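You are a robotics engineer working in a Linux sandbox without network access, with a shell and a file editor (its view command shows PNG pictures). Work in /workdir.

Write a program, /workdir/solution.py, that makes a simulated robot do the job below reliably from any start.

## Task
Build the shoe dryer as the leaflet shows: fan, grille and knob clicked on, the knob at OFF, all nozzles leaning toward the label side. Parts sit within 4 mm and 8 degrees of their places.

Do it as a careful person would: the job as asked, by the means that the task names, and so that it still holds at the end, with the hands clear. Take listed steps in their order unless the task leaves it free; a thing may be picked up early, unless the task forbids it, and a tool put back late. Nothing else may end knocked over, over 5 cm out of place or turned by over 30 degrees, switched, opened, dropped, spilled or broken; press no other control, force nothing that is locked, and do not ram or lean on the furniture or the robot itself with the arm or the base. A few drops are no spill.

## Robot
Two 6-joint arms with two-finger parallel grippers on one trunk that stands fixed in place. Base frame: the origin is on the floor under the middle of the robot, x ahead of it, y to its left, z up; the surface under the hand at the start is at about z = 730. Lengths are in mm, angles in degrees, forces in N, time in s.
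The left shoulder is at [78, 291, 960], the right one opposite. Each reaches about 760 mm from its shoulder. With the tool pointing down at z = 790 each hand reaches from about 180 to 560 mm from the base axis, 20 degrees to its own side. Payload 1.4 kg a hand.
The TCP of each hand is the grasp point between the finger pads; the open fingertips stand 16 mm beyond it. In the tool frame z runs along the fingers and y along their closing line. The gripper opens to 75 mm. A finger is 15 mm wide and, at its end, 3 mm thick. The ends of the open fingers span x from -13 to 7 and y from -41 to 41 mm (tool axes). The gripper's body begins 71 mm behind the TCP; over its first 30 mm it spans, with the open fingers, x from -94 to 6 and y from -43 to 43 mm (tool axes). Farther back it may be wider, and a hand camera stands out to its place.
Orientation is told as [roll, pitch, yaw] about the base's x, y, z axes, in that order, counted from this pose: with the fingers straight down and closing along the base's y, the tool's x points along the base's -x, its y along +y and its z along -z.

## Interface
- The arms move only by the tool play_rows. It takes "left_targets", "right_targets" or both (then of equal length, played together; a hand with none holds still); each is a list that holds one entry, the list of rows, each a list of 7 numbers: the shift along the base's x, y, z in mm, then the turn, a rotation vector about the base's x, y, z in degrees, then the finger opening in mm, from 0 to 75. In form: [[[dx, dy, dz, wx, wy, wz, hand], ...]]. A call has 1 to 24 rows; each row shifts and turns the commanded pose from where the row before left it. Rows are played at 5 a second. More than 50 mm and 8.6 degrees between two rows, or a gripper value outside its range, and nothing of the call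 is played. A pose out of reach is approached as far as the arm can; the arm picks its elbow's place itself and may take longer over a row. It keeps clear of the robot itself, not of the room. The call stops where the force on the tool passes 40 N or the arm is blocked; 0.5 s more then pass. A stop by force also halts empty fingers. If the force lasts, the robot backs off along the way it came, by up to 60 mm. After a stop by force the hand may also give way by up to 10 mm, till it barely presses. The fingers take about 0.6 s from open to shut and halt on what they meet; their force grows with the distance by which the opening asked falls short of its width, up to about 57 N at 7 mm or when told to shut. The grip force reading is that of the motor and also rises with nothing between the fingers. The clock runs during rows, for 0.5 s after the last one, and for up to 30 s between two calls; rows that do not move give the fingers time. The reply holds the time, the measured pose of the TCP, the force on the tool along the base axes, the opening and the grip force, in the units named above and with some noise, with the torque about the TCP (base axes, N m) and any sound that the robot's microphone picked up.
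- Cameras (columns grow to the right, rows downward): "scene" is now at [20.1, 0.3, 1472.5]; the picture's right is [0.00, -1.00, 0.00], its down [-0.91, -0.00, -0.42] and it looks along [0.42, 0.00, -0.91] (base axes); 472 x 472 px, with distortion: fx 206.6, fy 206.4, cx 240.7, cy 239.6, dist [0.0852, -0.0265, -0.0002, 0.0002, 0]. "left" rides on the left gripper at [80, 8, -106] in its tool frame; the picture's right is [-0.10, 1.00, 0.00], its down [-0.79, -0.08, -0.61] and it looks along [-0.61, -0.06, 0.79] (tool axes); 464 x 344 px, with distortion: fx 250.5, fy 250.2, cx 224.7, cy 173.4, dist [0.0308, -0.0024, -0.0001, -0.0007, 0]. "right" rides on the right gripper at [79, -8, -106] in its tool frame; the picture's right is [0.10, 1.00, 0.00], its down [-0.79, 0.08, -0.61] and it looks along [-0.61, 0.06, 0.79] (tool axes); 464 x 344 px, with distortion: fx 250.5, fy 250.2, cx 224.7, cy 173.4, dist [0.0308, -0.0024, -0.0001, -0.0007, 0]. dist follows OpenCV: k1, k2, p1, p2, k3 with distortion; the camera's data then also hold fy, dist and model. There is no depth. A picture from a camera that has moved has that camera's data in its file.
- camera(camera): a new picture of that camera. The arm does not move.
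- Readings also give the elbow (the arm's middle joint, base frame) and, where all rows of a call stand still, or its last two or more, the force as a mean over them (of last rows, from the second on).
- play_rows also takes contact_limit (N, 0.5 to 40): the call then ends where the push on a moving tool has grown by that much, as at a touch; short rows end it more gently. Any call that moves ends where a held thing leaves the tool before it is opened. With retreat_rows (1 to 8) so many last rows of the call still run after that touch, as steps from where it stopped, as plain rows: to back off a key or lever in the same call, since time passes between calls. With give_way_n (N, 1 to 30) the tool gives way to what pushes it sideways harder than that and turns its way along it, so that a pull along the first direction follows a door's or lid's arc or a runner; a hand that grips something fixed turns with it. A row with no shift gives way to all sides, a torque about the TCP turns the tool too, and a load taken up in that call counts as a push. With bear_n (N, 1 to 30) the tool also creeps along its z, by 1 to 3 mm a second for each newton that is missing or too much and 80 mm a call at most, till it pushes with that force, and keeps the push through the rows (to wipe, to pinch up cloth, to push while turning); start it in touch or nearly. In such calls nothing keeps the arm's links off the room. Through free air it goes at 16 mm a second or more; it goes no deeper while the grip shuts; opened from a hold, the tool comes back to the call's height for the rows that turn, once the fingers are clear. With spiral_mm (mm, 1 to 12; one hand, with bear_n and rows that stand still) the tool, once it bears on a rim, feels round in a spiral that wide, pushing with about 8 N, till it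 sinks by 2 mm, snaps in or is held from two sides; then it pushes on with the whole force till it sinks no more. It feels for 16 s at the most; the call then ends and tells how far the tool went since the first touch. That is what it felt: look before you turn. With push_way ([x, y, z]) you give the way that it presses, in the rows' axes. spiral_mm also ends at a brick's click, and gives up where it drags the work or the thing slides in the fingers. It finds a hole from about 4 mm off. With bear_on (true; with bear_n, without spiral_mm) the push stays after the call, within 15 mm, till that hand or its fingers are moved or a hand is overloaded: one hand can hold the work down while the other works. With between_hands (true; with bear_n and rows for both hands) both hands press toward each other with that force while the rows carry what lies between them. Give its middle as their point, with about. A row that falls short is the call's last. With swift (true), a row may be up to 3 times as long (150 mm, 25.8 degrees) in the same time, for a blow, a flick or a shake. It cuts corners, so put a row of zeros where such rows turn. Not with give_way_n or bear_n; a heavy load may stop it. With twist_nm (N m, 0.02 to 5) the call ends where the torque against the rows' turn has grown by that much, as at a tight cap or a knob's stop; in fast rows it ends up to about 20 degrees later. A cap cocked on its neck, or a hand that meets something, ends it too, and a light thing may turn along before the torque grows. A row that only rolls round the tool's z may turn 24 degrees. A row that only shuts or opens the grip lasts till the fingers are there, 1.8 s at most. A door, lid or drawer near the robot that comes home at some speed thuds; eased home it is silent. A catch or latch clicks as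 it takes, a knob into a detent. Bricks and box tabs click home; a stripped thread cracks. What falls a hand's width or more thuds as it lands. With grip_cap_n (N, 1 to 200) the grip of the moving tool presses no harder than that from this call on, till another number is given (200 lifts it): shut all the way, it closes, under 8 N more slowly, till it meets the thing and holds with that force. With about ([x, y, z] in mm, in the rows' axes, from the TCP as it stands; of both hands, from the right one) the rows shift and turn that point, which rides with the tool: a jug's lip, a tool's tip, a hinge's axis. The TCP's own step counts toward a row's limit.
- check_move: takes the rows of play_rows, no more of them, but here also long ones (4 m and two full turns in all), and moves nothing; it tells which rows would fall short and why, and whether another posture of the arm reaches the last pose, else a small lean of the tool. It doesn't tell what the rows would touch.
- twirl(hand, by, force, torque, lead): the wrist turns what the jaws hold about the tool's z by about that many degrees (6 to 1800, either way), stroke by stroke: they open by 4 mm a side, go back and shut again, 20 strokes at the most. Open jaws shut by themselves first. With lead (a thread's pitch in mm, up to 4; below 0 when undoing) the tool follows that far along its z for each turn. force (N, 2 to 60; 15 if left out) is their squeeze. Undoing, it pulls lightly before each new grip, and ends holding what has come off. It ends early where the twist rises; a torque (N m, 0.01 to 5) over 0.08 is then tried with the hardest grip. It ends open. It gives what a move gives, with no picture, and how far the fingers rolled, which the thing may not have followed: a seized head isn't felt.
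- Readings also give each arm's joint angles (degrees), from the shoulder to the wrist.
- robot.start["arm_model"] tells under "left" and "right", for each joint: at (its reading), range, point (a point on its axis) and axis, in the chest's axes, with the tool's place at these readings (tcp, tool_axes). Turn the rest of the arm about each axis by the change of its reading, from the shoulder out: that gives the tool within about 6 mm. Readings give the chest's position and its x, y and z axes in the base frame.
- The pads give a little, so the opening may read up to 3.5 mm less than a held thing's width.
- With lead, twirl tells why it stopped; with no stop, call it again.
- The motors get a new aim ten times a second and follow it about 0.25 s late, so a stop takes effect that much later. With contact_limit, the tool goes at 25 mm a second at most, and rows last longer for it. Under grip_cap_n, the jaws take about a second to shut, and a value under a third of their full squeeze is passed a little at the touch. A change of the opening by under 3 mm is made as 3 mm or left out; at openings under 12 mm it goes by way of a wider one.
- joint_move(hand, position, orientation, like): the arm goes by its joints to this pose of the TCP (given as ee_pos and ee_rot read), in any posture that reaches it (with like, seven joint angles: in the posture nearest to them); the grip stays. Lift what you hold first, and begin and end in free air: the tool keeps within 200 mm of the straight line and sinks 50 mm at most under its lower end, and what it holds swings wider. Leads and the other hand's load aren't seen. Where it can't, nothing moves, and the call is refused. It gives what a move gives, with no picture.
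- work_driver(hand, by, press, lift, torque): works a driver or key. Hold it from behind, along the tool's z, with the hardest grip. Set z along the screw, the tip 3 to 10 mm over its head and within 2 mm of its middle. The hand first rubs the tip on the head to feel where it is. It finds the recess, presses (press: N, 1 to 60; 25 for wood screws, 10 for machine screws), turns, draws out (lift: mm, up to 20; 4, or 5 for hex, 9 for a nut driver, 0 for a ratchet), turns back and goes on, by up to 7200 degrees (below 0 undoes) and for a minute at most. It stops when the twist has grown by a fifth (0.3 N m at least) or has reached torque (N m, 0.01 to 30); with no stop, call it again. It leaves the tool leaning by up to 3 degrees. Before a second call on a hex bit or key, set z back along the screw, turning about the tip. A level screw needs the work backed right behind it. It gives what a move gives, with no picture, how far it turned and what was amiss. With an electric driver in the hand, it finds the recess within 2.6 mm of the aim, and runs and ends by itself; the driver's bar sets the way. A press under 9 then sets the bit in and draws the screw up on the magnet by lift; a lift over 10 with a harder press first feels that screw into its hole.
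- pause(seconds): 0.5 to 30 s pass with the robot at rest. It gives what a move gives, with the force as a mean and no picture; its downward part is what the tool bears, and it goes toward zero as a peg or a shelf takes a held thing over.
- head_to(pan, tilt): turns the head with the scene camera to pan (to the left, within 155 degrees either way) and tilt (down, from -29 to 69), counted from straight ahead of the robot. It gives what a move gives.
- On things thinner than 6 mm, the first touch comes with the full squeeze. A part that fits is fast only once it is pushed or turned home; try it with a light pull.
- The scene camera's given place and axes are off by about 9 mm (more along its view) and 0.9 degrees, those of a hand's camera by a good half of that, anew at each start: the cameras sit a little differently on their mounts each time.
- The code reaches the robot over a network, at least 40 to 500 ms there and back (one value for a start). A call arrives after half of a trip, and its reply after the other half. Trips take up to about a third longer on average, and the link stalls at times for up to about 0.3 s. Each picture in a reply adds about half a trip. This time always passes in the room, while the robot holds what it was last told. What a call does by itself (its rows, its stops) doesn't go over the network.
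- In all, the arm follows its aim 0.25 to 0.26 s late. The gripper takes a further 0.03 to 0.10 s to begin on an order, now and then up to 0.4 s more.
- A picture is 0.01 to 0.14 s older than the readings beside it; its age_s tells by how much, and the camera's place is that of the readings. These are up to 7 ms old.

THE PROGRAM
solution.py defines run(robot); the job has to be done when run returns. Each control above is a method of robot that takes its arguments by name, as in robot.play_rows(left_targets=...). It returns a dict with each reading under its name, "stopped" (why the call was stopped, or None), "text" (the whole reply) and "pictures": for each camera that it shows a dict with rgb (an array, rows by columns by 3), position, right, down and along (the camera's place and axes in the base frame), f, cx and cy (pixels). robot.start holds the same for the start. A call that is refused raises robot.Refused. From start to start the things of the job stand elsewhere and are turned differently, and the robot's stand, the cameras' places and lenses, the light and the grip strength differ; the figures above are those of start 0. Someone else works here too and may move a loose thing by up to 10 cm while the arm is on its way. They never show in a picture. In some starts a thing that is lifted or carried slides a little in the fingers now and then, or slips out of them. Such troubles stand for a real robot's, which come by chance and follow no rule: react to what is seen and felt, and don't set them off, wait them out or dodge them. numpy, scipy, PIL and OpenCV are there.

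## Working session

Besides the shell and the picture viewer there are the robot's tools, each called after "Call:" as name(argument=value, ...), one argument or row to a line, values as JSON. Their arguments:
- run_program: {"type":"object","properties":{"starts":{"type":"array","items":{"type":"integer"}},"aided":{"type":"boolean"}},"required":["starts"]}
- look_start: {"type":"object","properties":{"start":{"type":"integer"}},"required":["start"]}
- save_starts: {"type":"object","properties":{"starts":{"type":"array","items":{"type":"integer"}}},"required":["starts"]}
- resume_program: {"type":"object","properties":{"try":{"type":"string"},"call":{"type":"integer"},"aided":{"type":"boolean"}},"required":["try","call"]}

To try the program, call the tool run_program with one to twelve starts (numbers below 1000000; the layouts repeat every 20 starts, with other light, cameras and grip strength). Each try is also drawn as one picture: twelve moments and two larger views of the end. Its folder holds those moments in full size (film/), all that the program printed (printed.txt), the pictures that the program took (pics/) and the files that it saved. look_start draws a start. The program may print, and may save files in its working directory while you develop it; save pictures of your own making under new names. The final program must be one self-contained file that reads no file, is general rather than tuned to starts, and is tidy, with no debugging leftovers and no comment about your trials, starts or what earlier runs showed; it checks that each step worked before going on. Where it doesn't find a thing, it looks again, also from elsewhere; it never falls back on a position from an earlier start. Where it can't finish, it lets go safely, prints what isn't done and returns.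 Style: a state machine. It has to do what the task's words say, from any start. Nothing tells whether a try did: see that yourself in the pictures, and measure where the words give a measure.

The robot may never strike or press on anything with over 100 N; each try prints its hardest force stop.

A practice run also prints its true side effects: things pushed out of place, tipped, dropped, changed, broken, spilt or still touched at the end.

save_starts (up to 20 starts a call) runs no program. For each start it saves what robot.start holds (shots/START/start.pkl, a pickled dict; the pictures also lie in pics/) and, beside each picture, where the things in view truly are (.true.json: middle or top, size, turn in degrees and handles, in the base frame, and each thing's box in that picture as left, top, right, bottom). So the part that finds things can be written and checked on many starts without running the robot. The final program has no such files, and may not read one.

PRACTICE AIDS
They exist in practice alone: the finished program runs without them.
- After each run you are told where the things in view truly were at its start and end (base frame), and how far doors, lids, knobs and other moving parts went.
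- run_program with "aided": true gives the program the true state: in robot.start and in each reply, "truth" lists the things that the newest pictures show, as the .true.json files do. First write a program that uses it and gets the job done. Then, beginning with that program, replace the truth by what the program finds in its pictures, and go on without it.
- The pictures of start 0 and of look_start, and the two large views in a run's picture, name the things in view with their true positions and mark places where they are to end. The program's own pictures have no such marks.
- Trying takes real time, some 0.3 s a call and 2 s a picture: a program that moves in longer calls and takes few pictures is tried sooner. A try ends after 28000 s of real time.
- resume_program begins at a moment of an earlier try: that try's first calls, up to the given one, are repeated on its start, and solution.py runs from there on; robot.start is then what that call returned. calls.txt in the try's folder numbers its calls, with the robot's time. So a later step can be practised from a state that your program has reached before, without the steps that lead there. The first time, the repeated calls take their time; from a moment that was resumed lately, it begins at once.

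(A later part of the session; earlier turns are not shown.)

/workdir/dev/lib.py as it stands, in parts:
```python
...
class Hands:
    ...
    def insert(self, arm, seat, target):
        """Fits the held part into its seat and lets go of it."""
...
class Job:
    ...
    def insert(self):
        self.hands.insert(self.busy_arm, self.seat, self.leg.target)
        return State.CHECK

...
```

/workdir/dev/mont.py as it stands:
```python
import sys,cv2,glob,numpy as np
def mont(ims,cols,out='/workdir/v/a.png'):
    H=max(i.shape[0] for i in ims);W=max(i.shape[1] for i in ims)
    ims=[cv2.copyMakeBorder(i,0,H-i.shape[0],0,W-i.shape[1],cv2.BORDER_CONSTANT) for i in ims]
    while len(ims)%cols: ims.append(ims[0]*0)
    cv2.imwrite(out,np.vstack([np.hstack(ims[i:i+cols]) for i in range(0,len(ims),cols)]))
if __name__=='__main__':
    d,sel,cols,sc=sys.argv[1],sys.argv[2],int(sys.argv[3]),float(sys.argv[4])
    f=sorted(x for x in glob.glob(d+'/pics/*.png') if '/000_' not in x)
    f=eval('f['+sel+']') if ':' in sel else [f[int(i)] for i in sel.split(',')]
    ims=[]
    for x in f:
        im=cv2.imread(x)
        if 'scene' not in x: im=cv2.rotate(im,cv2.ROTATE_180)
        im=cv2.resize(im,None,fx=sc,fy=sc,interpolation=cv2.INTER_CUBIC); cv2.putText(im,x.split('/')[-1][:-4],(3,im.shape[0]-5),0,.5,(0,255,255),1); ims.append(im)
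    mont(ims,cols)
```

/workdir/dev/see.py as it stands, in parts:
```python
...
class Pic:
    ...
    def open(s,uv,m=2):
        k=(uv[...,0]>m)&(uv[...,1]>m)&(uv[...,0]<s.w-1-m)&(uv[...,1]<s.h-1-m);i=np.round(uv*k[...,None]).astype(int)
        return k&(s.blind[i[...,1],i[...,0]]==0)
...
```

Call:
run_program(
  starts=[22,23,28,30,33,36],
)

```text
start 22: the program ran to its end; ended at 1803 s after 893 calls; force stops 0; side effects: none; picture: runs/042_start22/film.png
truly, at the start (base frame, mm): white dryer base middle [449.0, 84.0, 775.0], turned 73.0 degrees; blue air filter middle [265.0, -126.0, 747.0], turned 61.0 degrees; short air tube middle [447.0, 337.0, 777.0], turned -154.0 degrees; small orange nozzle middle [299.0, 313.0, 771.0], turned -18.0 degrees; short air tube middle [599.0, -188.0, 743.0], turned -99.0 degrees; small orange nozzle middle [405.0, -185.0, 771.0], turned -16.0 degrees; long air tube middle [562.0, 342.0, 795.0], turned -153.0 degrees; large orange nozzle middle [417.0, 432.0, 780.0], turned -105.0 degrees; long air tube middle [327.0, -444.0, 747.0], turned -2.0 degrees; large orange nozzle middle [479.0, -251.0, 780.0], turned 72.0 degrees; black fan rotor middle [211.0, 104.0, 752.0], turned -7.0 degrees; grey fan grille middle [239.0, 21.0, 749.0], turned 105.0 degrees; black timer knob middle [280.0, -57.0, 748.0], turned -140.0 degrees; brown work board middle [380.0, 70.0, 744.0], turned -90.0 degrees
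truly, at the end (base frame, mm): white dryer base middle [449.0, 84.0, 775.0], turned 73.0 degrees; blue air filter middle [265.0, -126.0, 747.0], turned 61.0 degrees; short air tube middle [447.0, 337.0, 777.0], turned -154.0 degrees; small orange nozzle middle [299.0, 313.0, 771.0], turned -18.0 degrees; short air tube middle [599.0, -188.0, 743.0], turned -99.0 degrees; small orange nozzle middle [405.0, -185.0, 771.0], turned -16.0 degrees; long air tube middle [562.0, 342.0, 795.0], turned -153.0 degrees; large orange nozzle middle [417.0, 432.0, 780.0], turned -105.0 degrees; long air tube middle [327.0, -444.0, 747.0], turned -2.0 degrees; large orange nozzle middle [479.0, -251.0, 780.0], turned 72.0 degrees; black fan rotor middle [211.0, 104.0, 752.0], turned -7.0 degrees; grey fan grille middle [239.0, 21.0, 749.0], turned 105.0 degrees; black timer knob middle [280.0, -57.0, 748.0], turned -140.0 degrees
   fan [(8.9, [('left', [223.0, 105.0, 738.0], 4), ('left', [324.0, 202.0, 740.0], 30), ('right', [324.0, 202.0, 740.0], 25), ('right', [480.0, 44.0, 770.0], 25)])]
PICK: the fan is not where it was
   fan [(13.1, [('right', [223.0, 106.0, 739.0], 14), ('right', [263.0, -218.0, 740.0], 30), ('left', [263.0, -218.0, 740.0], 25), ('left', [479.0, 44.0, 770.0], 25)])]
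PICK: the fan is not where it was
Not done: a fan is not fitted.
Not done: a filter is not fitted.
Not done: a knob is not fitted.
Not done: a grille is not fitted.
Not done: a long tube is not fitted.
Not done: a long tube is not fitted.
Not done: a short tube is not fitted.
Not done: a short tube is not fitted.
Not done: a small nozzle is not fitted.
Not done: a small nozzle is not fitted.
Not done: a large nozzle is not fitted.
Not done: a large nozzle is not fitted.

start 23: the program ran to its end; ended at 1669 s after 1066 calls; force stops 0; side effects: none; picture: runs/042_start23/film.png
truly, at the start (base frame, mm): white dryer base middle [544.0, -44.0, 775.0], turned -96.0 degrees; blue air filter middle [324.0, 174.0, 747.0], turned -16.0 degrees; short air tube middle [624.0, 262.0, 777.0], turned 171.0 degrees; small orange nozzle middle [493.0, 238.0, 771.0], turned -94.0 degrees; small orange nozzle middle [417.0, -262.0, 775.0], turned -91.0 degrees; long air tube middle [624.0, 195.0, 805.0], turned -156.0 degrees; large orange nozzle middle [493.0, 324.0, 780.0], turned -86.0 degrees; long air tube middle [382.0, -417.0, 805.0], turned -124.0 degrees; large orange nozzle middle [469.0, -389.0, 756.0], turned -18.0 degrees; black fan rotor middle [343.0, 307.0, 754.0], turned 55.0 degrees; grey fan grille middle [355.0, -56.0, 749.0], turned -2.0 degrees; black timer knob middle [346.0, -186.0, 748.0], turned -83.0 degrees; brown work board middle [466.0, -33.0, 744.0], turned -91.0 degrees
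truly, at the end (base frame, mm): white dryer base middle [545.0, -44.0, 775.0], turned -96.0 degrees; blue air filter middle [511.0, -9.0, 807.0], turned -16.0 degrees; short air tube middle [516.0, 67.0, 821.0], turned 85.0 degrees; small orange nozzle middle [506.0, 68.0, 876.0], turned -96.0 degrees; short air tube middle [494.0, -147.0, 821.0], turned 84.0 degrees; small orange nozzle middle [485.0, -147.0, 876.0], turned -96.0 degrees; long air tube middle [595.0, 5.0, 849.0], turned -96.0 degrees; large orange nozzle middle [579.0, 7.0, 940.0], turned -96.0 degrees; long air tube middle [584.0, -104.0, 849.0], turned -95.0 degrees; large orange nozzle middle [567.0, -103.0, 940.0], turned -96.0 degrees; grey fan grille middle [510.0, -8.0, 810.0], turned 21.0 degrees; black timer knob middle [498.0, -84.0, 809.0], turned -98.0 degrees
 770.0], 25)])]
   try (0, 0) True [-4.2  0.8 -6.9] 17.0
   seated fan [-0.1  0.2 -1.7] [ 0.1 -0.4 -0. ]
   filter [(1.8, [('left', [330.0, 174.0, 740.0], 20), ('left', [515.0, -8.0, 801.0], 20)])]
   try (0, 0) True [-0.9  0.4 -1.8] 5.0
   seated filter [-0.1  0.4  0.2] [0.3 0.4 0. ]
   grille [(2.3, [('left', [361.0, -55.0, 740.0], 20), ('left', [515.0, -8.0, 801.0], 20)])]
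   try (180, 1.8) True [-2.3  0.9 -4. ] 13.0
   seated grille [ 0.4  0.2 -0.4] [ 0.9 -0.1 -0. ]
   knob [(1.5, [('right', [351.0, -185.0, 741.0], 20), ('right', [503.0, -83.0, 801.0], 20)])]
   try (0, 0) False [-0.4  0.1 10.7] 5.0
   try (1.7, 0) True [-3.6 -1.5 -0.9] 17.0
   seated knob [-0.4  0.5 -0.8] [-0.7  0.2 -1.2]
   long tube [(3.3, [('left', [630.0, 194.0, 741.0], 40), ('left', [600.0, 7.0, 785.0], 40)])]
   try (0, 0) True [-3.5 -1.4 -5. ] 11.0
   seated long tube [ 0.7 -0.4 -0.2] [0.  0.1 0.2]
   long tube [(2.5, [('right', [387.0, -417.0, 741.0], 50), ('right', [588.0, -104.0, 785.0], 50)])]
   try (0, 0) True [-3.5  0.4 -2.4] 11.0
   seated long tube [ 0.7 -0.4 -0.5] [ 0.5 -0.  -0.1]
   short tube [(0.7, [('left', [630.0, 262.0, 741.0], 30), ('left', [520.0, 68.0, 785.0], 30)])]
   try (0, 0) False [-2.5 -0.3 18.8] 5.0
   try (1.7, 0) True [-2.1  3.4 -2.9] 11.0
   seated short tube [1.1 0.6 0. ] [-0.2 -0.1 -0. ]
   short tube [(0.4, [('right', [548.0, -283.0, 741.0], 10), ('right', [499.0, -147.0, 785.0], 10)])]
   try (0, 0) True [ 0.1 -0.3  0.1] 11.0
   seated short tube [-0.5 -0.3 -0.4] [ 0.3 -0.1 -0. ]
   small nozzle [(0.4, [('left', [509.0, 238.0, 741.0], 20), ('left', [522.0, 67.0, 846.0], 20)])]
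   try (0, 0) True [-3.1 -0.2 -2.6] 11.0
   seated small nozzle [ 0.3 -0.5  0.2] [-0.1  0.   0.1]
   small nozzle [(0.4, [('right', [432.0, -261.0, 745.0], 20), ('right', [498.0, -148.0, 846.0], 20)])]
   try (0, 0) True [ 0.4 -0.7 -0.2] 11.0
   seated small nozzle [-0.7  1.3 -0.5] [-0.  -0.4  0.2]
   large nozzle [(1.4, [('left', [516.0, 326.0, 741.0], 50), ('left', [600.0, 6.0, 901.0], 50)])]
   try (0, 0) True [-5.1 -0.6 -5.6] 11.0
   seated large nozzle [ 1.7 -0.5  0.3] [-0.1 -0.  -0.4]
   large nozzle [None, (17.5, [('right', [485.0, -348.0, 754.0], 31), ('right', [350.0, 128.0, 741.0], 35), ('right', [350.0, 128.0, 741.0], 40), ('right', [588.0, -104.0, 901.0], 40)])]
   large nozzle [(2.5, [('right', [350.0, 130.0, 741.0], 41), ('right', [588.0, -103.0, 901.0], 40)])]
   try (0, 0) True [-0.4  0.3 -2. ] 11.0
   seated large nozzle [-0.2  3.  -0.5] [-0.4 -0.4  0.2]

start 28: the program ran to its end; ended at 1945 s after 1361 calls; force stops 0; side effects: none; picture: runs/042_start28/film.png
truly, at the start (base frame, mm): white dryer base middle [546.0, -88.0, 775.0], turned -2.0 degrees; blue air filter middle [337.0, 104.0, 747.0], turned -119.0 degrees; short air tube middle [618.0, 182.0, 777.0], turned 126.0 degrees; small orange nozzle middle [407.0, 139.0, 771.0], turned 93.0 degrees; short air tube middle [636.0, -281.0, 777.0], turned -56.0 degrees; small orange nozzle middle [416.0, -287.0, 771.0], turned 110.0 degrees; long air tube middle [672.0, 298.0, 795.0], turned -54.0 degrees; large orange nozzle middle [447.0, 251.0, 780.0], turned -144.0 degrees; long air tube middle [353.0, -377.0, 805.0], turned -98.0 degrees; large orange nozzle middle [479.0, -372.0, 780.0], turned -125.0 degrees; black fan rotor middle [446.0, 364.0, 754.0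], turned 133.0 degrees; grey fan grille middle [320.0, -112.0, 749.0], turned 78.0 degrees; black timer knob middle [368.0, -208.0, 748.0], turned -162.0 degrees; brown work board middle [485.0, -52.0, 744.0], turned -91.0 degrees
truly, at the end (base frame, mm): white dryer base middle [546.0, -88.0, 775.0], turned -2.0 degrees; blue air filter middle [512.0, -125.0, 807.0], turned -101.0 degrees; short air tube middle [437.0, -123.0, 821.0], turned 178.0 degrees; small orange nozzle middle [436.0, -133.0, 876.0], turned -2.0 degrees; short air tube middle [653.0, -132.0, 821.0], turned 0.0 degrees; small orange nozzle middle [652.0, -142.0, 876.0], turned -5.0 degrees; long air tube middle [492.0, -40.0, 849.0], turned 178.0 degrees; large orange nozzle middle [492.0, -57.0, 940.0], turned -2.0 degrees; long air tube middle [602.0, -45.0, 849.0], turned -1.0 degrees; large orange nozzle middle [602.0, -62.0, 940.0], turned 1.0 degrees; grey fan grille middle [513.0, -125.0, 810.0], turned 140.0 degrees; black timer knob middle [589.0, -132.0, 809.0], turned -1.0 degrees
 (0, 0) True [-4.5 -1.3 -5. ] 11.0
   seated long tube [-0.3 -0.3  0. ] [-0.2  0.7  0.1]
   long tube [(2.9, [('left', [674.0, 301.0, 731.0], 40), ('left', [493.0, -38.0, 785.0], 40)])]
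   try (0, 0) True [-1.4  1.1 -3.6] 11.0
   seated long tube [-0.2 -0.4 10.5] [ 2.3 -0.1 -0.6]
   seated long tube [-0.6 -0.4 -1.3] [ 1.3 -0.3  0.3]
   short tube [(1.0, [('left', [619.0, 184.0, 740.0], 40), ('left', [437.0, -121.0, 785.0], 40)])]
   try (0, 0) True [-1.8 -0.5 -3.3] 11.0
   seated short tube [ 1.9 -0.3 -0.5] [ 0.3  0.4 -0.3]
   small nozzle [None, (14.2, [('right', [407.0, -288.0, 741.0], 0), ('right', [358.0, -215.0, 741.0], 0), ('right', [358.0, -215.0, 741.0], 57), ('right', [653.0, -130.0, 846.0], 57)])]
   small nozzle [None, (6.7, [('right', [359.0, -214.0, 741.0], 57), ('right', [653.0, -130.0, 846.0], 57)])]
   try (0, 0) True [-1.6 -1.4 -6.6] 11.0
   seated small nozzle [ 0.8  0.4 -1.9] [ 0.1 -0.4  0.7]
   small nozzle [(1.1, [('left', [398.0, 141.0, 741.0], 40), ('left', [437.0, -121.0, 846.0], 40)])]
   try (0, 0) True [-2.   1.3 -4. ] 11.0
   seated small nozzle [-0.6 -1.1 -0.8] [-1.5  0.   0.6]
   large nozzle [(19.5, [('right', [493.0, -380.0, 741.0], 10), ('right', [369.0, 160.0, 751.0], 53), ('left', [369.0, 160.0, 751.0], 27), ('left', [604.0, -43.0, 901.0], 90)]), (14.2, [('right', [493.0, -380.0, 741.0], 10), ('right', [548.0, -416.0, 741.0], 10), ('right', [548.0, -416.0, 741.0], 63), ('right', [604.0, -43.0, 901.0], 63)])]
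   large nozzle [(26.0, [('right', [550.0, -415.0, 741.0], 10), ('right', [542.0, -411.0, 741.0], 10), ('right', [542.0, -411.0, 741.0], 20), ('right', [369.0, 160.0, 751.0], 43), ('left', [369.0, 160.0, 751.0], 27), ('left', [604.0, -43.0, 901.0], 90)]), (6.8, [('right', [550.0, -415.0, 741.0], 63), ('right', [604.0, -43.0, 901.0], 63)])]
   try (0, 0) True [-2.8 -2.9 -7. ] 11.0
   seated large nozzle [-1.2 -1.2  0.2] [-0.  -0.7 -0.2]
   large nozzle [(8.8, [('left', [458.0, 240.0, 741.0], 20), ('left', [538.0, 82.0, 741.0], 20), ('right', [538.0, 82.0, 741.0], 40), ('right', [494.0, -38.0, 901.0], 40)])]
PUT_DOWN: the large nozzle is not where it was
   large nozzle [(9.3, [('left', [536.0, 80.0, 751.0], 42), ('left', [455.0, 88.0, 741.0], 20), ('right', [455.0, 88.0, 741.0], 40), ('right', [494.0, -38.0, 901.0], 40)])]
   large nozzle [(1.1, [('right', [456.0, 91.0, 741.0], 40), ('right', [494.0, -38.0, 901.0], 40)])]
   try (0, 0) True [-3.5 -2.2 -3.8] 11.0
   seated large nozzle [-0.3 -0.8  0.1] [-0.2  0.2  0.4]

start 30: the program ran to its end; ended at 1439 s after 1013 calls; force stops 0; side effects: none; picture: runs/042_start30/film.png
truly, at the start (base frame, mm): white dryer base middle [485.0, -30.0, 775.0], turned -90.0 degrees; blue air filter middle [304.0, 143.0, 747.0], turned 126.0 degrees; short air tube middle [515.0, 224.0, 777.0], turned 49.0 degrees; small orange nozzle middle [378.0, 155.0, 771.0], turned 151.0 degrees; short air tube middle [642.0, -343.0, 746.0], turned -179.0 degrees; small orange nozzle middle [308.0, -266.0, 771.0], turned -147.0 degrees; long air tube middle [543.0, 336.0, 805.0], turned 12.0 degrees; large orange nozzle middle [451.0, 340.0, 780.0], turned 153.0 degrees; long air tube middle [470.0, -297.0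, 805.0], turned -169.0 degrees; large orange nozzle middle [345.0, -540.0, 752.0], turned -118.0 degrees; black fan rotor middle [334.0, 47.0, 754.0], turned -134.0 degrees; grey fan grille middle [289.0, -64.0, 749.0], turned 115.0 degrees; black timer knob middle [282.0, -149.0, 748.0], turned 121.0 degrees; brown work board middle [430.0, -30.0, 744.0], turned -90.0 degrees
truly, at the end (base frame, mm): white dryer base middle [485.0, -30.0, 775.0], turned -90.0 degrees; blue air filter middle [447.0, 2.0, 807.0], turned 99.0 degrees; short air tube middle [445.0, 79.0, 821.0], turned 90.0 degrees; small orange nozzle middle [436.0, 79.0, 876.0], turned -90.0 degrees; short air tube middle [445.0, -138.0, 821.0], turned 89.0 degrees; small orange nozzle middle [436.0, -139.0, 876.0], turned -89.0 degrees; long air tube middle [529.0, 25.0, 849.0], turned -89.0 degrees; large orange nozzle middle [512.0, 25.0, 940.0], turned -90.0 degrees; long air tube middle [530.0, -86.0, 849.0], turned -90.0 degrees; large orange nozzle middle [345.0, -540.0, 752.0], turned -118.0 degrees; grey fan grille middle [447.0, 2.0, 810.0], turned 23.0 degrees; black timer knob middle [443.0, -74.0, 809.0], turned -91.0 degrees
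   fan [(1.2, [('left', [337.0, 49.0, 740.0], 25), ('left', [450.0, 3.0, 770.0], 25)])]
   try (0, 0) True [-2.1  2.5 -1. ] 21.0
   seated fan [ 0.8 -0.6  1. ] [0.  0.1 0. ]
   filter [(1.3, [('right', [308.0, 144.0, 741.0], 10), ('right', [449.0, 3.0, 800.0], 10)])]
   try (0, 0) True [ 0.6 -1.4  1.1] 5.0
   seated filter [-0.4 -0.7  1.2] [-1.1  0.1  0. ]
   grille [(1.5, [('right', [292.0, -63.0, 740.0], 0), ('right', [449.0, 3.0, 801.0], 0)])]
   try (0, 1.8) True [ 2.6 -2.8 -6. ] 21.0
   seated grille [ 0.2  0.2 -0.8] [0.7 0.  0. ]
   knob [(1.3, [('right', [285.0, -148.0, 739.0], 4), ('right', [445.0, -72.0, 801.0], 0)])]
   try (0, 0) False [-0.9 -1.7  8.1] 5.0
   try (1.7, 0) True [-2.1 -0.2 -5.3] 21.0
   seated knob [-0.6  0.1 -2.1] [-0.3  0.5 -0.1]
   long tube [(2.8, [('left', [547.0, 337.0, 740.0], 50), ('left', [533.0, 26.0, 785.0], 50)])]
   try (0, 0) True [ 0.6  0.6 -2.7] 11.0
   seated long tube [ 1.9 -1.1  0.3] [ 0.   0.2 -0.3]
   long tube [(1.1, [('right', [472.0, -296.0, 740.0], 20), ('right', [533.0, -84.0, 785.0], 20)])]
   try (0, 0) True [-2.7 -0.9 -1.5] 11.0
   seated long tube [ 0.4 -1.   0.4] [ 0.4 -0.1  0.3]
   short tube [(0.5, [('left', [519.0, 225.0, 740.0], 20), ('left', [448.0, 79.0, 785.0], 20)])]
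   try (0, 0) True [-2.4  1.4 -0.3] 11.0
   seated short tube [-0.8 -2.2  1. ] [ 0.1 -0.1  0.3]
   short tube [(4.7, [('right', [681.0, -342.0, 749.0], 23), ('right', [447.0, -137.0, 785.0], 70)])]
   try (0, 0) True [-0.  -1.7 -3.8] 11.0
   seated short tube [1.1 0.3 0.1] [ 0.6 -2.5 -0.7]
   small nozzle [(0.8, [('left', [376.0, 147.0, 740.0], 10), ('left', [448.0, 79.0, 846.0], 10)])]
   try (0, 0) True [0.1 0.6 0.1] 11.0
   seated small nozzle [-0.7  0.8 -0.7] [-0.1 -0.7  0.3]
   small nozzle [(0.5, [('right', [315.0, -273.0, 740.0], 10), ('right', [446.0, -138.0, 846.0], 10)])]
   try (0, 0) True [-0.  -0.7 -1.3] 11.0
   seated small nozzle [-0.2  1.2 -0.9] [-0.2 -0.   0.7]
   large nozzle [(9.4, [('left', [447.0, 327.0, 740.0], 10), ('left', [330.0, 112.0, 741.0], 10), ('left', [330.0, 112.0, 741.0], 40), ('left', [532.0, 26.0, 901.0], 40)])]
   large nozzle [(1.5, [('left', [332.0, 113.0, 740.0], 40), ('left', [532.0, 26.0, 900.0], 40)])]
   try (0, 0) True [-1.6 -0.2 -2.1] 11.0
   seated large nozzle [-0.5  0.4 -1.2] [-0.9 -0.1 -0.8]
   large nozzle [None, None]
   large nozzle [None, None]
   large nozzle [None, None]
Not done: a large nozzle is not fitted.

start 33: the program ran to its end; ended at 1253 s after 704 calls; force stops 0; side effects: none; picture: runs/042_start33/film.png
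truly, at the start (base frame, mm): white dryer base middle [535.0, 20.0, 775.0], turned -90.0 degrees; blue air filter middle [322.0, 147.0, 747.0], turned -35.0 degrees; short air tube middle [698.0, 307.0, 746.0], turned 163.0 degrees; small orange nozzle middle [435.0, 250.0, 775.0], turned -90.0 degrees; short air tube middle [633.0, -219.0, 777.0], turned 106.0 degrees; small orange nozzle middle [512.0, -233.0, 771.0], turned 146.0 degrees; long air tube middle [542.0, 399.0, 805.0], turned 77.0 degrees; large orange nozzle middle [484.0, 456.0, 749.0], turned 168.0 degrees; long air tube middle [582.0, -369.0, 805.0], turned -17.0 degrees; large orange nozzle middle [494.0, -384.0, 780.0], turned 139.0 degrees; black fan rotor middle [524.0, 264.0, 754.0], turned 116.0 degrees; grey fan grille middle [322.0, -14.0, 749.0], turned 17.0 degrees; black timer knob middle [380.0, -160.0, 748.0], turned -28.0 degrees
truly, at the end (base frame, mm): white dryer base middle [535.0, 20.0, 775.0], turned -90.0 degrees; blue air filter middle [322.0, 147.0, 747.0], turned -35.0 degrees; short air tube middle [698.0, 307.0, 746.0], turned 163.0 degrees; small orange nozzle middle [435.0, 250.0, 775.0], turned -90.0 degrees; short air tube middle [633.0, -219.0, 777.0], turned 106.0 degrees; small orange nozzle middle [512.0, -233.0, 771.0], turned 146.0 degrees; long air tube middle [542.0, 399.0, 805.0], turned 77.0 degrees; large orange nozzle middle [485.0, 456.0, 749.0], turned 168.0 degrees; long air tube middle [582.0, -369.0, 805.0], turned -17.0 degrees; large orange nozzle middle [494.0, -383.0, 780.0], turned 139.0 degrees; black fan rotor middle [497.0, 52.0, 784.0], turned 86.0 degrees; grey fan grille middle [322.0, -14.0, 749.0], turned 17.0 degrees; black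 timer knob middle [380.0, -160.0, 748.0], turned -28.0 degrees
   fan [(1.2, [('left', [531.0, 266.0, 741.0], 25), ('left', [503.0, 53.0, 770.0], 25)])]
   try (0, 0) False [-0.6 -0.5 10.6] 5.0
   try (1.7, 0) True [-4.1 -0.4 -8. ] 17.0
   seated fan [ 1.8  3.  -2.3] [ 0.6 -0.5 -0. ]
CHECK: the fan has not stayed in its seat
Not done: a fan is not fitted.
Not done: a filter is not fitted.
Not done: a knob is not fitted.
Not done: a grille is not fitted.
Not done: a long tube is not fitted.
Not done: a long tube is not fitted.
Not done: a short tube is not fitted.
Not done: a short tube is not fitted.
Not done: a small nozzle is not fitted.
Not done: a small nozzle is not fitted.
Not done: a large nozzle is not fitted.
Not done: a large nozzle is not fitted.

start 36: the program ran to its end; ended at 2342 s after 1410 calls; force stops 0; side effects: none; picture: runs/042_start36/film.png
truly, at the start (base frame, mm): white dryer base middle [435.0, 20.0, 775.0], turned -90.0 degrees; blue air filter middle [211.0, 257.0, 745.0], turned -43.0 degrees; short air tube middle [473.0, 281.0, 777.0], turned 91.0 degrees; small orange nozzle middle [295.0, 198.0, 771.0], turned -52.0 degrees; short air tube middle [598.0, -298.0, 743.0], turned 94.0 degrees; small orange nozzle middle [426.0, -227.0, 771.0], turned -177.0 degrees; long air tube middle [514.0, 400.0, 805.0], turned 11.0 degrees; large orange nozzle middle [314.0, 313.0, 763.0], turned 153.0 degrees; long air tube middle [465.0, -480.0, 746.0], turned -176.0 degrees; large orange nozzle middle [292.0, -285.0, 757.0], turned -36.0 degrees; black fan rotor middle [399.0, 294.0, 754.0], turned -32.0 degrees; grey fan grille middle [210.0, -77.0, 747.0], turned 157.0 degrees; black timer knob middle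 [252.0, -161.0, 748.0], turned 140.0 degrees; brown work board middle [380.0, 20.0, 744.0], turned -90.0 degrees
truly, at the end (base frame, mm): white dryer base middle [435.0, 20.0, 775.0], turned -90.0 degrees; blue air filter middle [398.0, 52.0, 807.0], turned -30.0 degrees; short air tube middle [395.0, 129.0, 821.0], turned 90.0 degrees; small orange nozzle middle [385.0, 129.0, 876.0], turned -90.0 degrees; short air tube middle [396.0, -88.0, 821.0], turned -89.0 degrees; small orange nozzle middle [385.0, -88.0, 876.0], turned -90.0 degrees; long air tube middle [481.0, 74.0, 849.0], turned -90.0 degrees; large orange nozzle middle [464.0, 75.0, 940.0], turned -90.0 degrees; long air tube middle [481.0, -36.0, 849.0], turned 91.0 degrees; large orange nozzle middle [464.0, -37.0, 940.0], turned -89.0 degrees; grey fan grille middle [397.0, 52.0, 810.0], turned -139.0 degrees; black timer knob middle [393.0, -24.0, 809.0], turned -92.0 degrees
0], 30)])]
PICK: the grille is not where it was
   grille [(5.7, [('right', [212.0, -75.0, 739.0], 18), ('right', [398.0, 53.0, 801.0], 30)])]
PICK: the grille is not where it was
   grille [(7.4, [('left', [213.0, -75.0, 739.0], 30), ('left', [398.0, 53.0, 801.0], 40)])]
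PICK: the grille is not where it was
   grille [(7.3, [('left', [213.0, -75.0, 739.0], 16), ('left', [398.0, 53.0, 801.0], 30)])]
   try (0, 1.8) True [ 2.2  2.1 -5.4] 17.0
   seated grille [-0.   0.  -0.2] [ 0.2 -1.1  0. ]
   long tube [(0.6, [('left', [515.0, 401.0, 741.0], 20), ('left', [482.0, 76.0, 785.0], 20)])]
   try (0, 0) True [-2.5  0.9 -1.6] 11.0
   seated long tube [ 0.1  0.6 -0. ] [-0.1 -0.3  0.2]
   long tube [(5.5, [('right', [461.0, -414.0, 747.0], 32), ('right', [482.0, -34.0, 785.0], 60)])]
   try (0, 0) False [ 5.5 -0.5 14.1] 7.0
INSERT: the base is not where it was
   try (0, 0) True [-3.3  0.2 -4.6] 11.0
   seated long tube [0.6 1.4 0.3] [ 0.  -0.   0.2]
   short tube [(0.4, [('left', [474.0, 282.0, 741.0], 20), ('left', [397.0, 129.0, 785.0], 20)])]
   try (0, 0) True [-2.7  1.3 -0. ] 11.0
   seated short tube [-0.6 -2.4  2.1] [ 0.6 -0.2 -0.4]
   short tube [(10.1, [('right', [635.0, -295.0, 744.0], 40), ('right', [261.0, -188.0, 741.0], 50), ('right', [261.0, -188.0, 741.0], 10), ('right', [396.0, -87.0, 785.0], 10)])]
   short tube [(0.3, [('right', [258.0, -190.0, 742.0], 10), ('right', [396.0, -87.0, 785.0], 10)])]
   try (0, 0) True [ 0.8  0.1 -0.5] 11.0
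   seated short tube [ 0.3  0.9 -0.4] [ 0.4 -0.5  0.5]
   small nozzle [(0.4, [('left', [304.0, 205.0, 741.0], 0), ('left', [398.0, 128.0, 846.0], 0)])]
   try (0, 0) True [-0.2  0.9 -0.7] 11.0
   seated small nozzle [-1.4 -0.3 -0.3] [-0.2 -0.  -0.2]
   small nozzle [(0.8, [('right', [427.0, -236.0, 741.0], 10), ('right', [397.0, -87.0, 846.0], 10)])]
   try (0, 0) True [-1.  -0.7 -2.5] 11.0
   seated small nozzle [-0.1  0.7 -0.9] [-0.  -0.3  0.9]
   large nozzle [(9.1, [('left', [300.0, 276.0, 751.0], 34), ('left', [442.0, 321.0, 741.0], 20), ('left', [442.0, 321.0, 741.0], 20), ('left', [482.0, 76.0, 901.0], 20)])]
   large nozzle [(0.9, [('left', [445.0, 321.0, 742.0], 20), ('left', [482.0, 76.0, 901.0], 20)])]
   try (0, 0) True [-1.5  0.9 -0.8] 11.0
   seated large nozzle [ 0.4 -0.4  0.2] [ 0.  -0.2 -0.4]
   large nozzle [None, (9.7, [('right', [320.0, -251.0, 755.0], 34), ('right', [481.0, -34.0, 901.0], 61)])]
   try (0, 0) True [-2.5 -2.  -4.3] 11.0
   seated large nozzle [2.1 0.1 0.8] [ 1.1 -1.6  0.1]
```

```bash
cd /workdir; grep -v -E "creep|order|shot" runs/042_start22/log.txt | cut -c1-150 | sed -n 18,60p; echo ----; grep -v -E "creep|order" runs/042_start33/log.txt | cut -c1-150 | sed -n '/CHECK/,+16p' | head -24; echo ---; grep -E "refit grille|shot.*grille" runs/042_start36/log.txt | head; grep -B8 -A3 "base is not where" runs/042_start36/log.txt | cut -c1-150
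```

```text
  targets [[220, 115, 742], [240, -135, 752], [294, -328, 750], [464, -148, 750], [604, -148, 750], [465, 472, 750], [294, -148, 750], [464, 292, 750]
    fan [0.37, 0.14, 0.27, 0.18] [220. 106. 752.]
195 FIND 406.0
  targets [[220, 115, 742], [245, -140, 752], [294, 292, 750], [293, -328, 750], [605, 472, 750], [604, 292, 750], [464, -148, 750], [463, -328, 750]]
    fan [0.42, 0.42] [217. 106. 751.]
257 CHOOSE 532.9
   fan [(8.9, [('left', [223.0, 105.0, 738.0], 4), ('left', [324.0, 202.0, 740.0], 30), ('right', [324.0, 202.0, 740.0], 25), ('right', [480.0, 44.0, 
258 PICK 532.9
    refit fan False 6 0.01 [-0.7  1.3  0.  -1.1 -0.7 -0.3] -0.0
PICK: the fan is not where it was
262 RECOVER 553.0
262 FIND 553.0
  targets [[217, 106, 751], [225, 110, 752], [240, -135, 752]]
    in seat fan 0.02 [ 0.7  1.5  0.3  0.3 -0.2  0. ]
    fan [0.31, 0.18, 0.21] [216. 106. 752.]
295 FIND 619.4
  targets [[225, 110, 752], [240, -135, 752], [603, -148, 750], [463, -328, 750], [464, 292, 750], [464, 472, 750], [293, -328, 750], [604, 292, 750]]
    in seat fan 0.02 [ 0.5  1.2  0.2  0.2 -0.1 -0. ]
    fan [0.3, 0.18, 0.2] [217. 108. 752.]
358 FIND 734.4
  targets [[220, 115, 742], [240, -135, 752], [293, -328, 750], [293, -148, 750], [294, 472, 750], [464, 292, 750], [463, -148, 750], [603, -328, 750]
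    in seat fan 0.02 [ 0.5  1.3  0.2  0.2 -0.1 -0. ]
    fan [0.47, 0.18, 0.21, 0.0] [216. 107. 752.]
428 CHOOSE 850.9
   fan [(13.1, [('right', [223.0, 106.0, 739.0], 14), ('right', [263.0, -218.0, 740.0], 30), ('left', [263.0, -218.0, 740.0], 25), ('left', [479.0, 44
429 PICK 850.9
    refit fan False 0 0.0 [0. 0. 0. 0. 0. 0.] 0.0
PICK: the fan is not where it was
433 RECOVER 868.5
433 FIND 868.5
  targets [[216, 107, 752], [225, 110, 752], [240, -135, 752]]
    in seat fan 0.02 [ 0.5  1.3  0.2  0.2 -0.1 -0. ]
    fan [0.3, 0.22, 0.28, 0.22] [216. 107. 751.]
456 FIND 915.5
  targets [[225, 110, 752], [240, -135, 752], [604, 292, 750], [464, 292, 750], [463, -148, 750], [605, 472, 750], [294, 292, 750], [603, -148, 750]]
    in seat fan 0.02 [ 0.5  1.3  0.2  0.3 -0.1 -0. ]
    fan [0.38, 0.1] [215. 108. 752.]
520 FIND 1040.5
  targets [[220, 115, 742], [245, -140, 752], [463, -148, 750], [463, -328, 750], [295, 472, 750], [603, -328, 750], [294, 292, 750], [604, 292, 750]]
    in seat fan 0.02 [ 0.5  1.4  0.2  0.3 -0.1 -0. ]
    fan [0.28, 0.2, 0.19, 0.22] [220. 106. 750.]
586 CHOOSE 1175.2
587 FIND 1175.2
----
268 CHECK 447.6
    refit fan False 15 0.03 [-0.2 -0.1 -0.7  0.3 -0.4 -0. ] -0.0
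    shot 012 fan
   seated fan [ 1.8  3.  -2.3] [ 0.6 -0.5 -0. ]
    refit fan False 12 0.24 [ 0.   0.7 -1.2 -0.2  0.  -0. ] -0.01
    shot 013 fan
CHECK: the fan has not stayed in its seat
271 RECOVER 449.3
271 FIND 449.3
  targets [[503, 53, 785], [495, -85, 812], [495, 130, 812]]
    in seat fan 0.11 [-1.3  0.5  0.   1.6  1.2 -2. ]
    fan [0.13, 0.18, 0.22] [569. -30. 820.]
296 FIND 492.9
  targets [[495, -85, 812], [495, 130, 812], [394, -198, 751], [704, -200, 751], [398, 422, 751], [708, 420, 751], [703, -380, 751], [393, -378, 751]]
    in seat fan 0.13 [-2.  -0.4 -0.  -0.4  2.9  2.2]
    fan [0.17] [499.  55. 815.]
364 FIND 614.2
---
    refit grille True 94 0.93 [-1.2 -0.1  0.2 -1.4  1.3 -0.7] 0.12
    shot 018 grille
    refit grille False 0 0.0 [0. 0. 0. 0. 0. 0.] 0.0
    shot 019 grille
    refit grille False 0 0.0 [0. 0. 0. 0. 0. 0.] 0.0
    shot 020 grille
    refit grille True 91 0.97 [-0.3  0.9  0.1 -0.7 -0.6 -0.2] 0.01
    shot 021 grille
    refit grille False 0 0.0 [0. 0. 0. 0. 0. 0.] 0.0
    shot 022 grille
      order 13.8 [ 0.  0. -7.] [ 2.7 -1.6 13.4] [-0.9 -0.2  8.7] 
      order 13.4 [ 0.  0. -7.] [ 5.5 -0.5 14.1] [ 0.7 -1.1  5.2] 
   try (0, 0) False [ 5.5 -0.5 14.1] 7.0
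      order 14.1 [-0. -0. -1.] [ 6.  -0.5 15.7] [-1.  -1.   0.1] 
      order 20.7 [0 0 0] [ 3.7 -0.8 16.6] [ 0.4 -0.4 -1.2] 
      order 25.7 [0 0 0] [ 1.9 -1.1 19.9] [-0.2 -0.7 -0.8] 
      order 30.7 [0 0 0] [ 0.1 -0.4 24.9] [ 0.5 -0.3 -2.3] 
    hold [(47, 77), (45, 77)] [ 0.1  0.   0.2  0.  -0.5  0. ] -0.23
INSERT: the base is not where it was
883 RECOVER 1591.0
    hold [(40, 78), (40, 60), (39, 78)] [ 0.1  0.   0.4  0.1 -0.2  0.1] -0.08
884 CARRY 1591.0
```

```bash
cd /workdir; python3 - <<'E'
import cv2,re,numpy as np,sys
sys.path.insert(0,'dev')
from mont import mont
ims=[]
for run,pat,k in (('042_start22','fan',2),('042_start36','grille',4)):
    for n in re.findall(r'shot (\d+) '+pat,open(f'runs/{run}/log.txt').read())[:k]:
        im=cv2.imread(f'runs/{run}/dbg_{n}.jpg');ims.append(im[230:688,230:730])
mont(ims,3)
E
```

```text
(no output)
```

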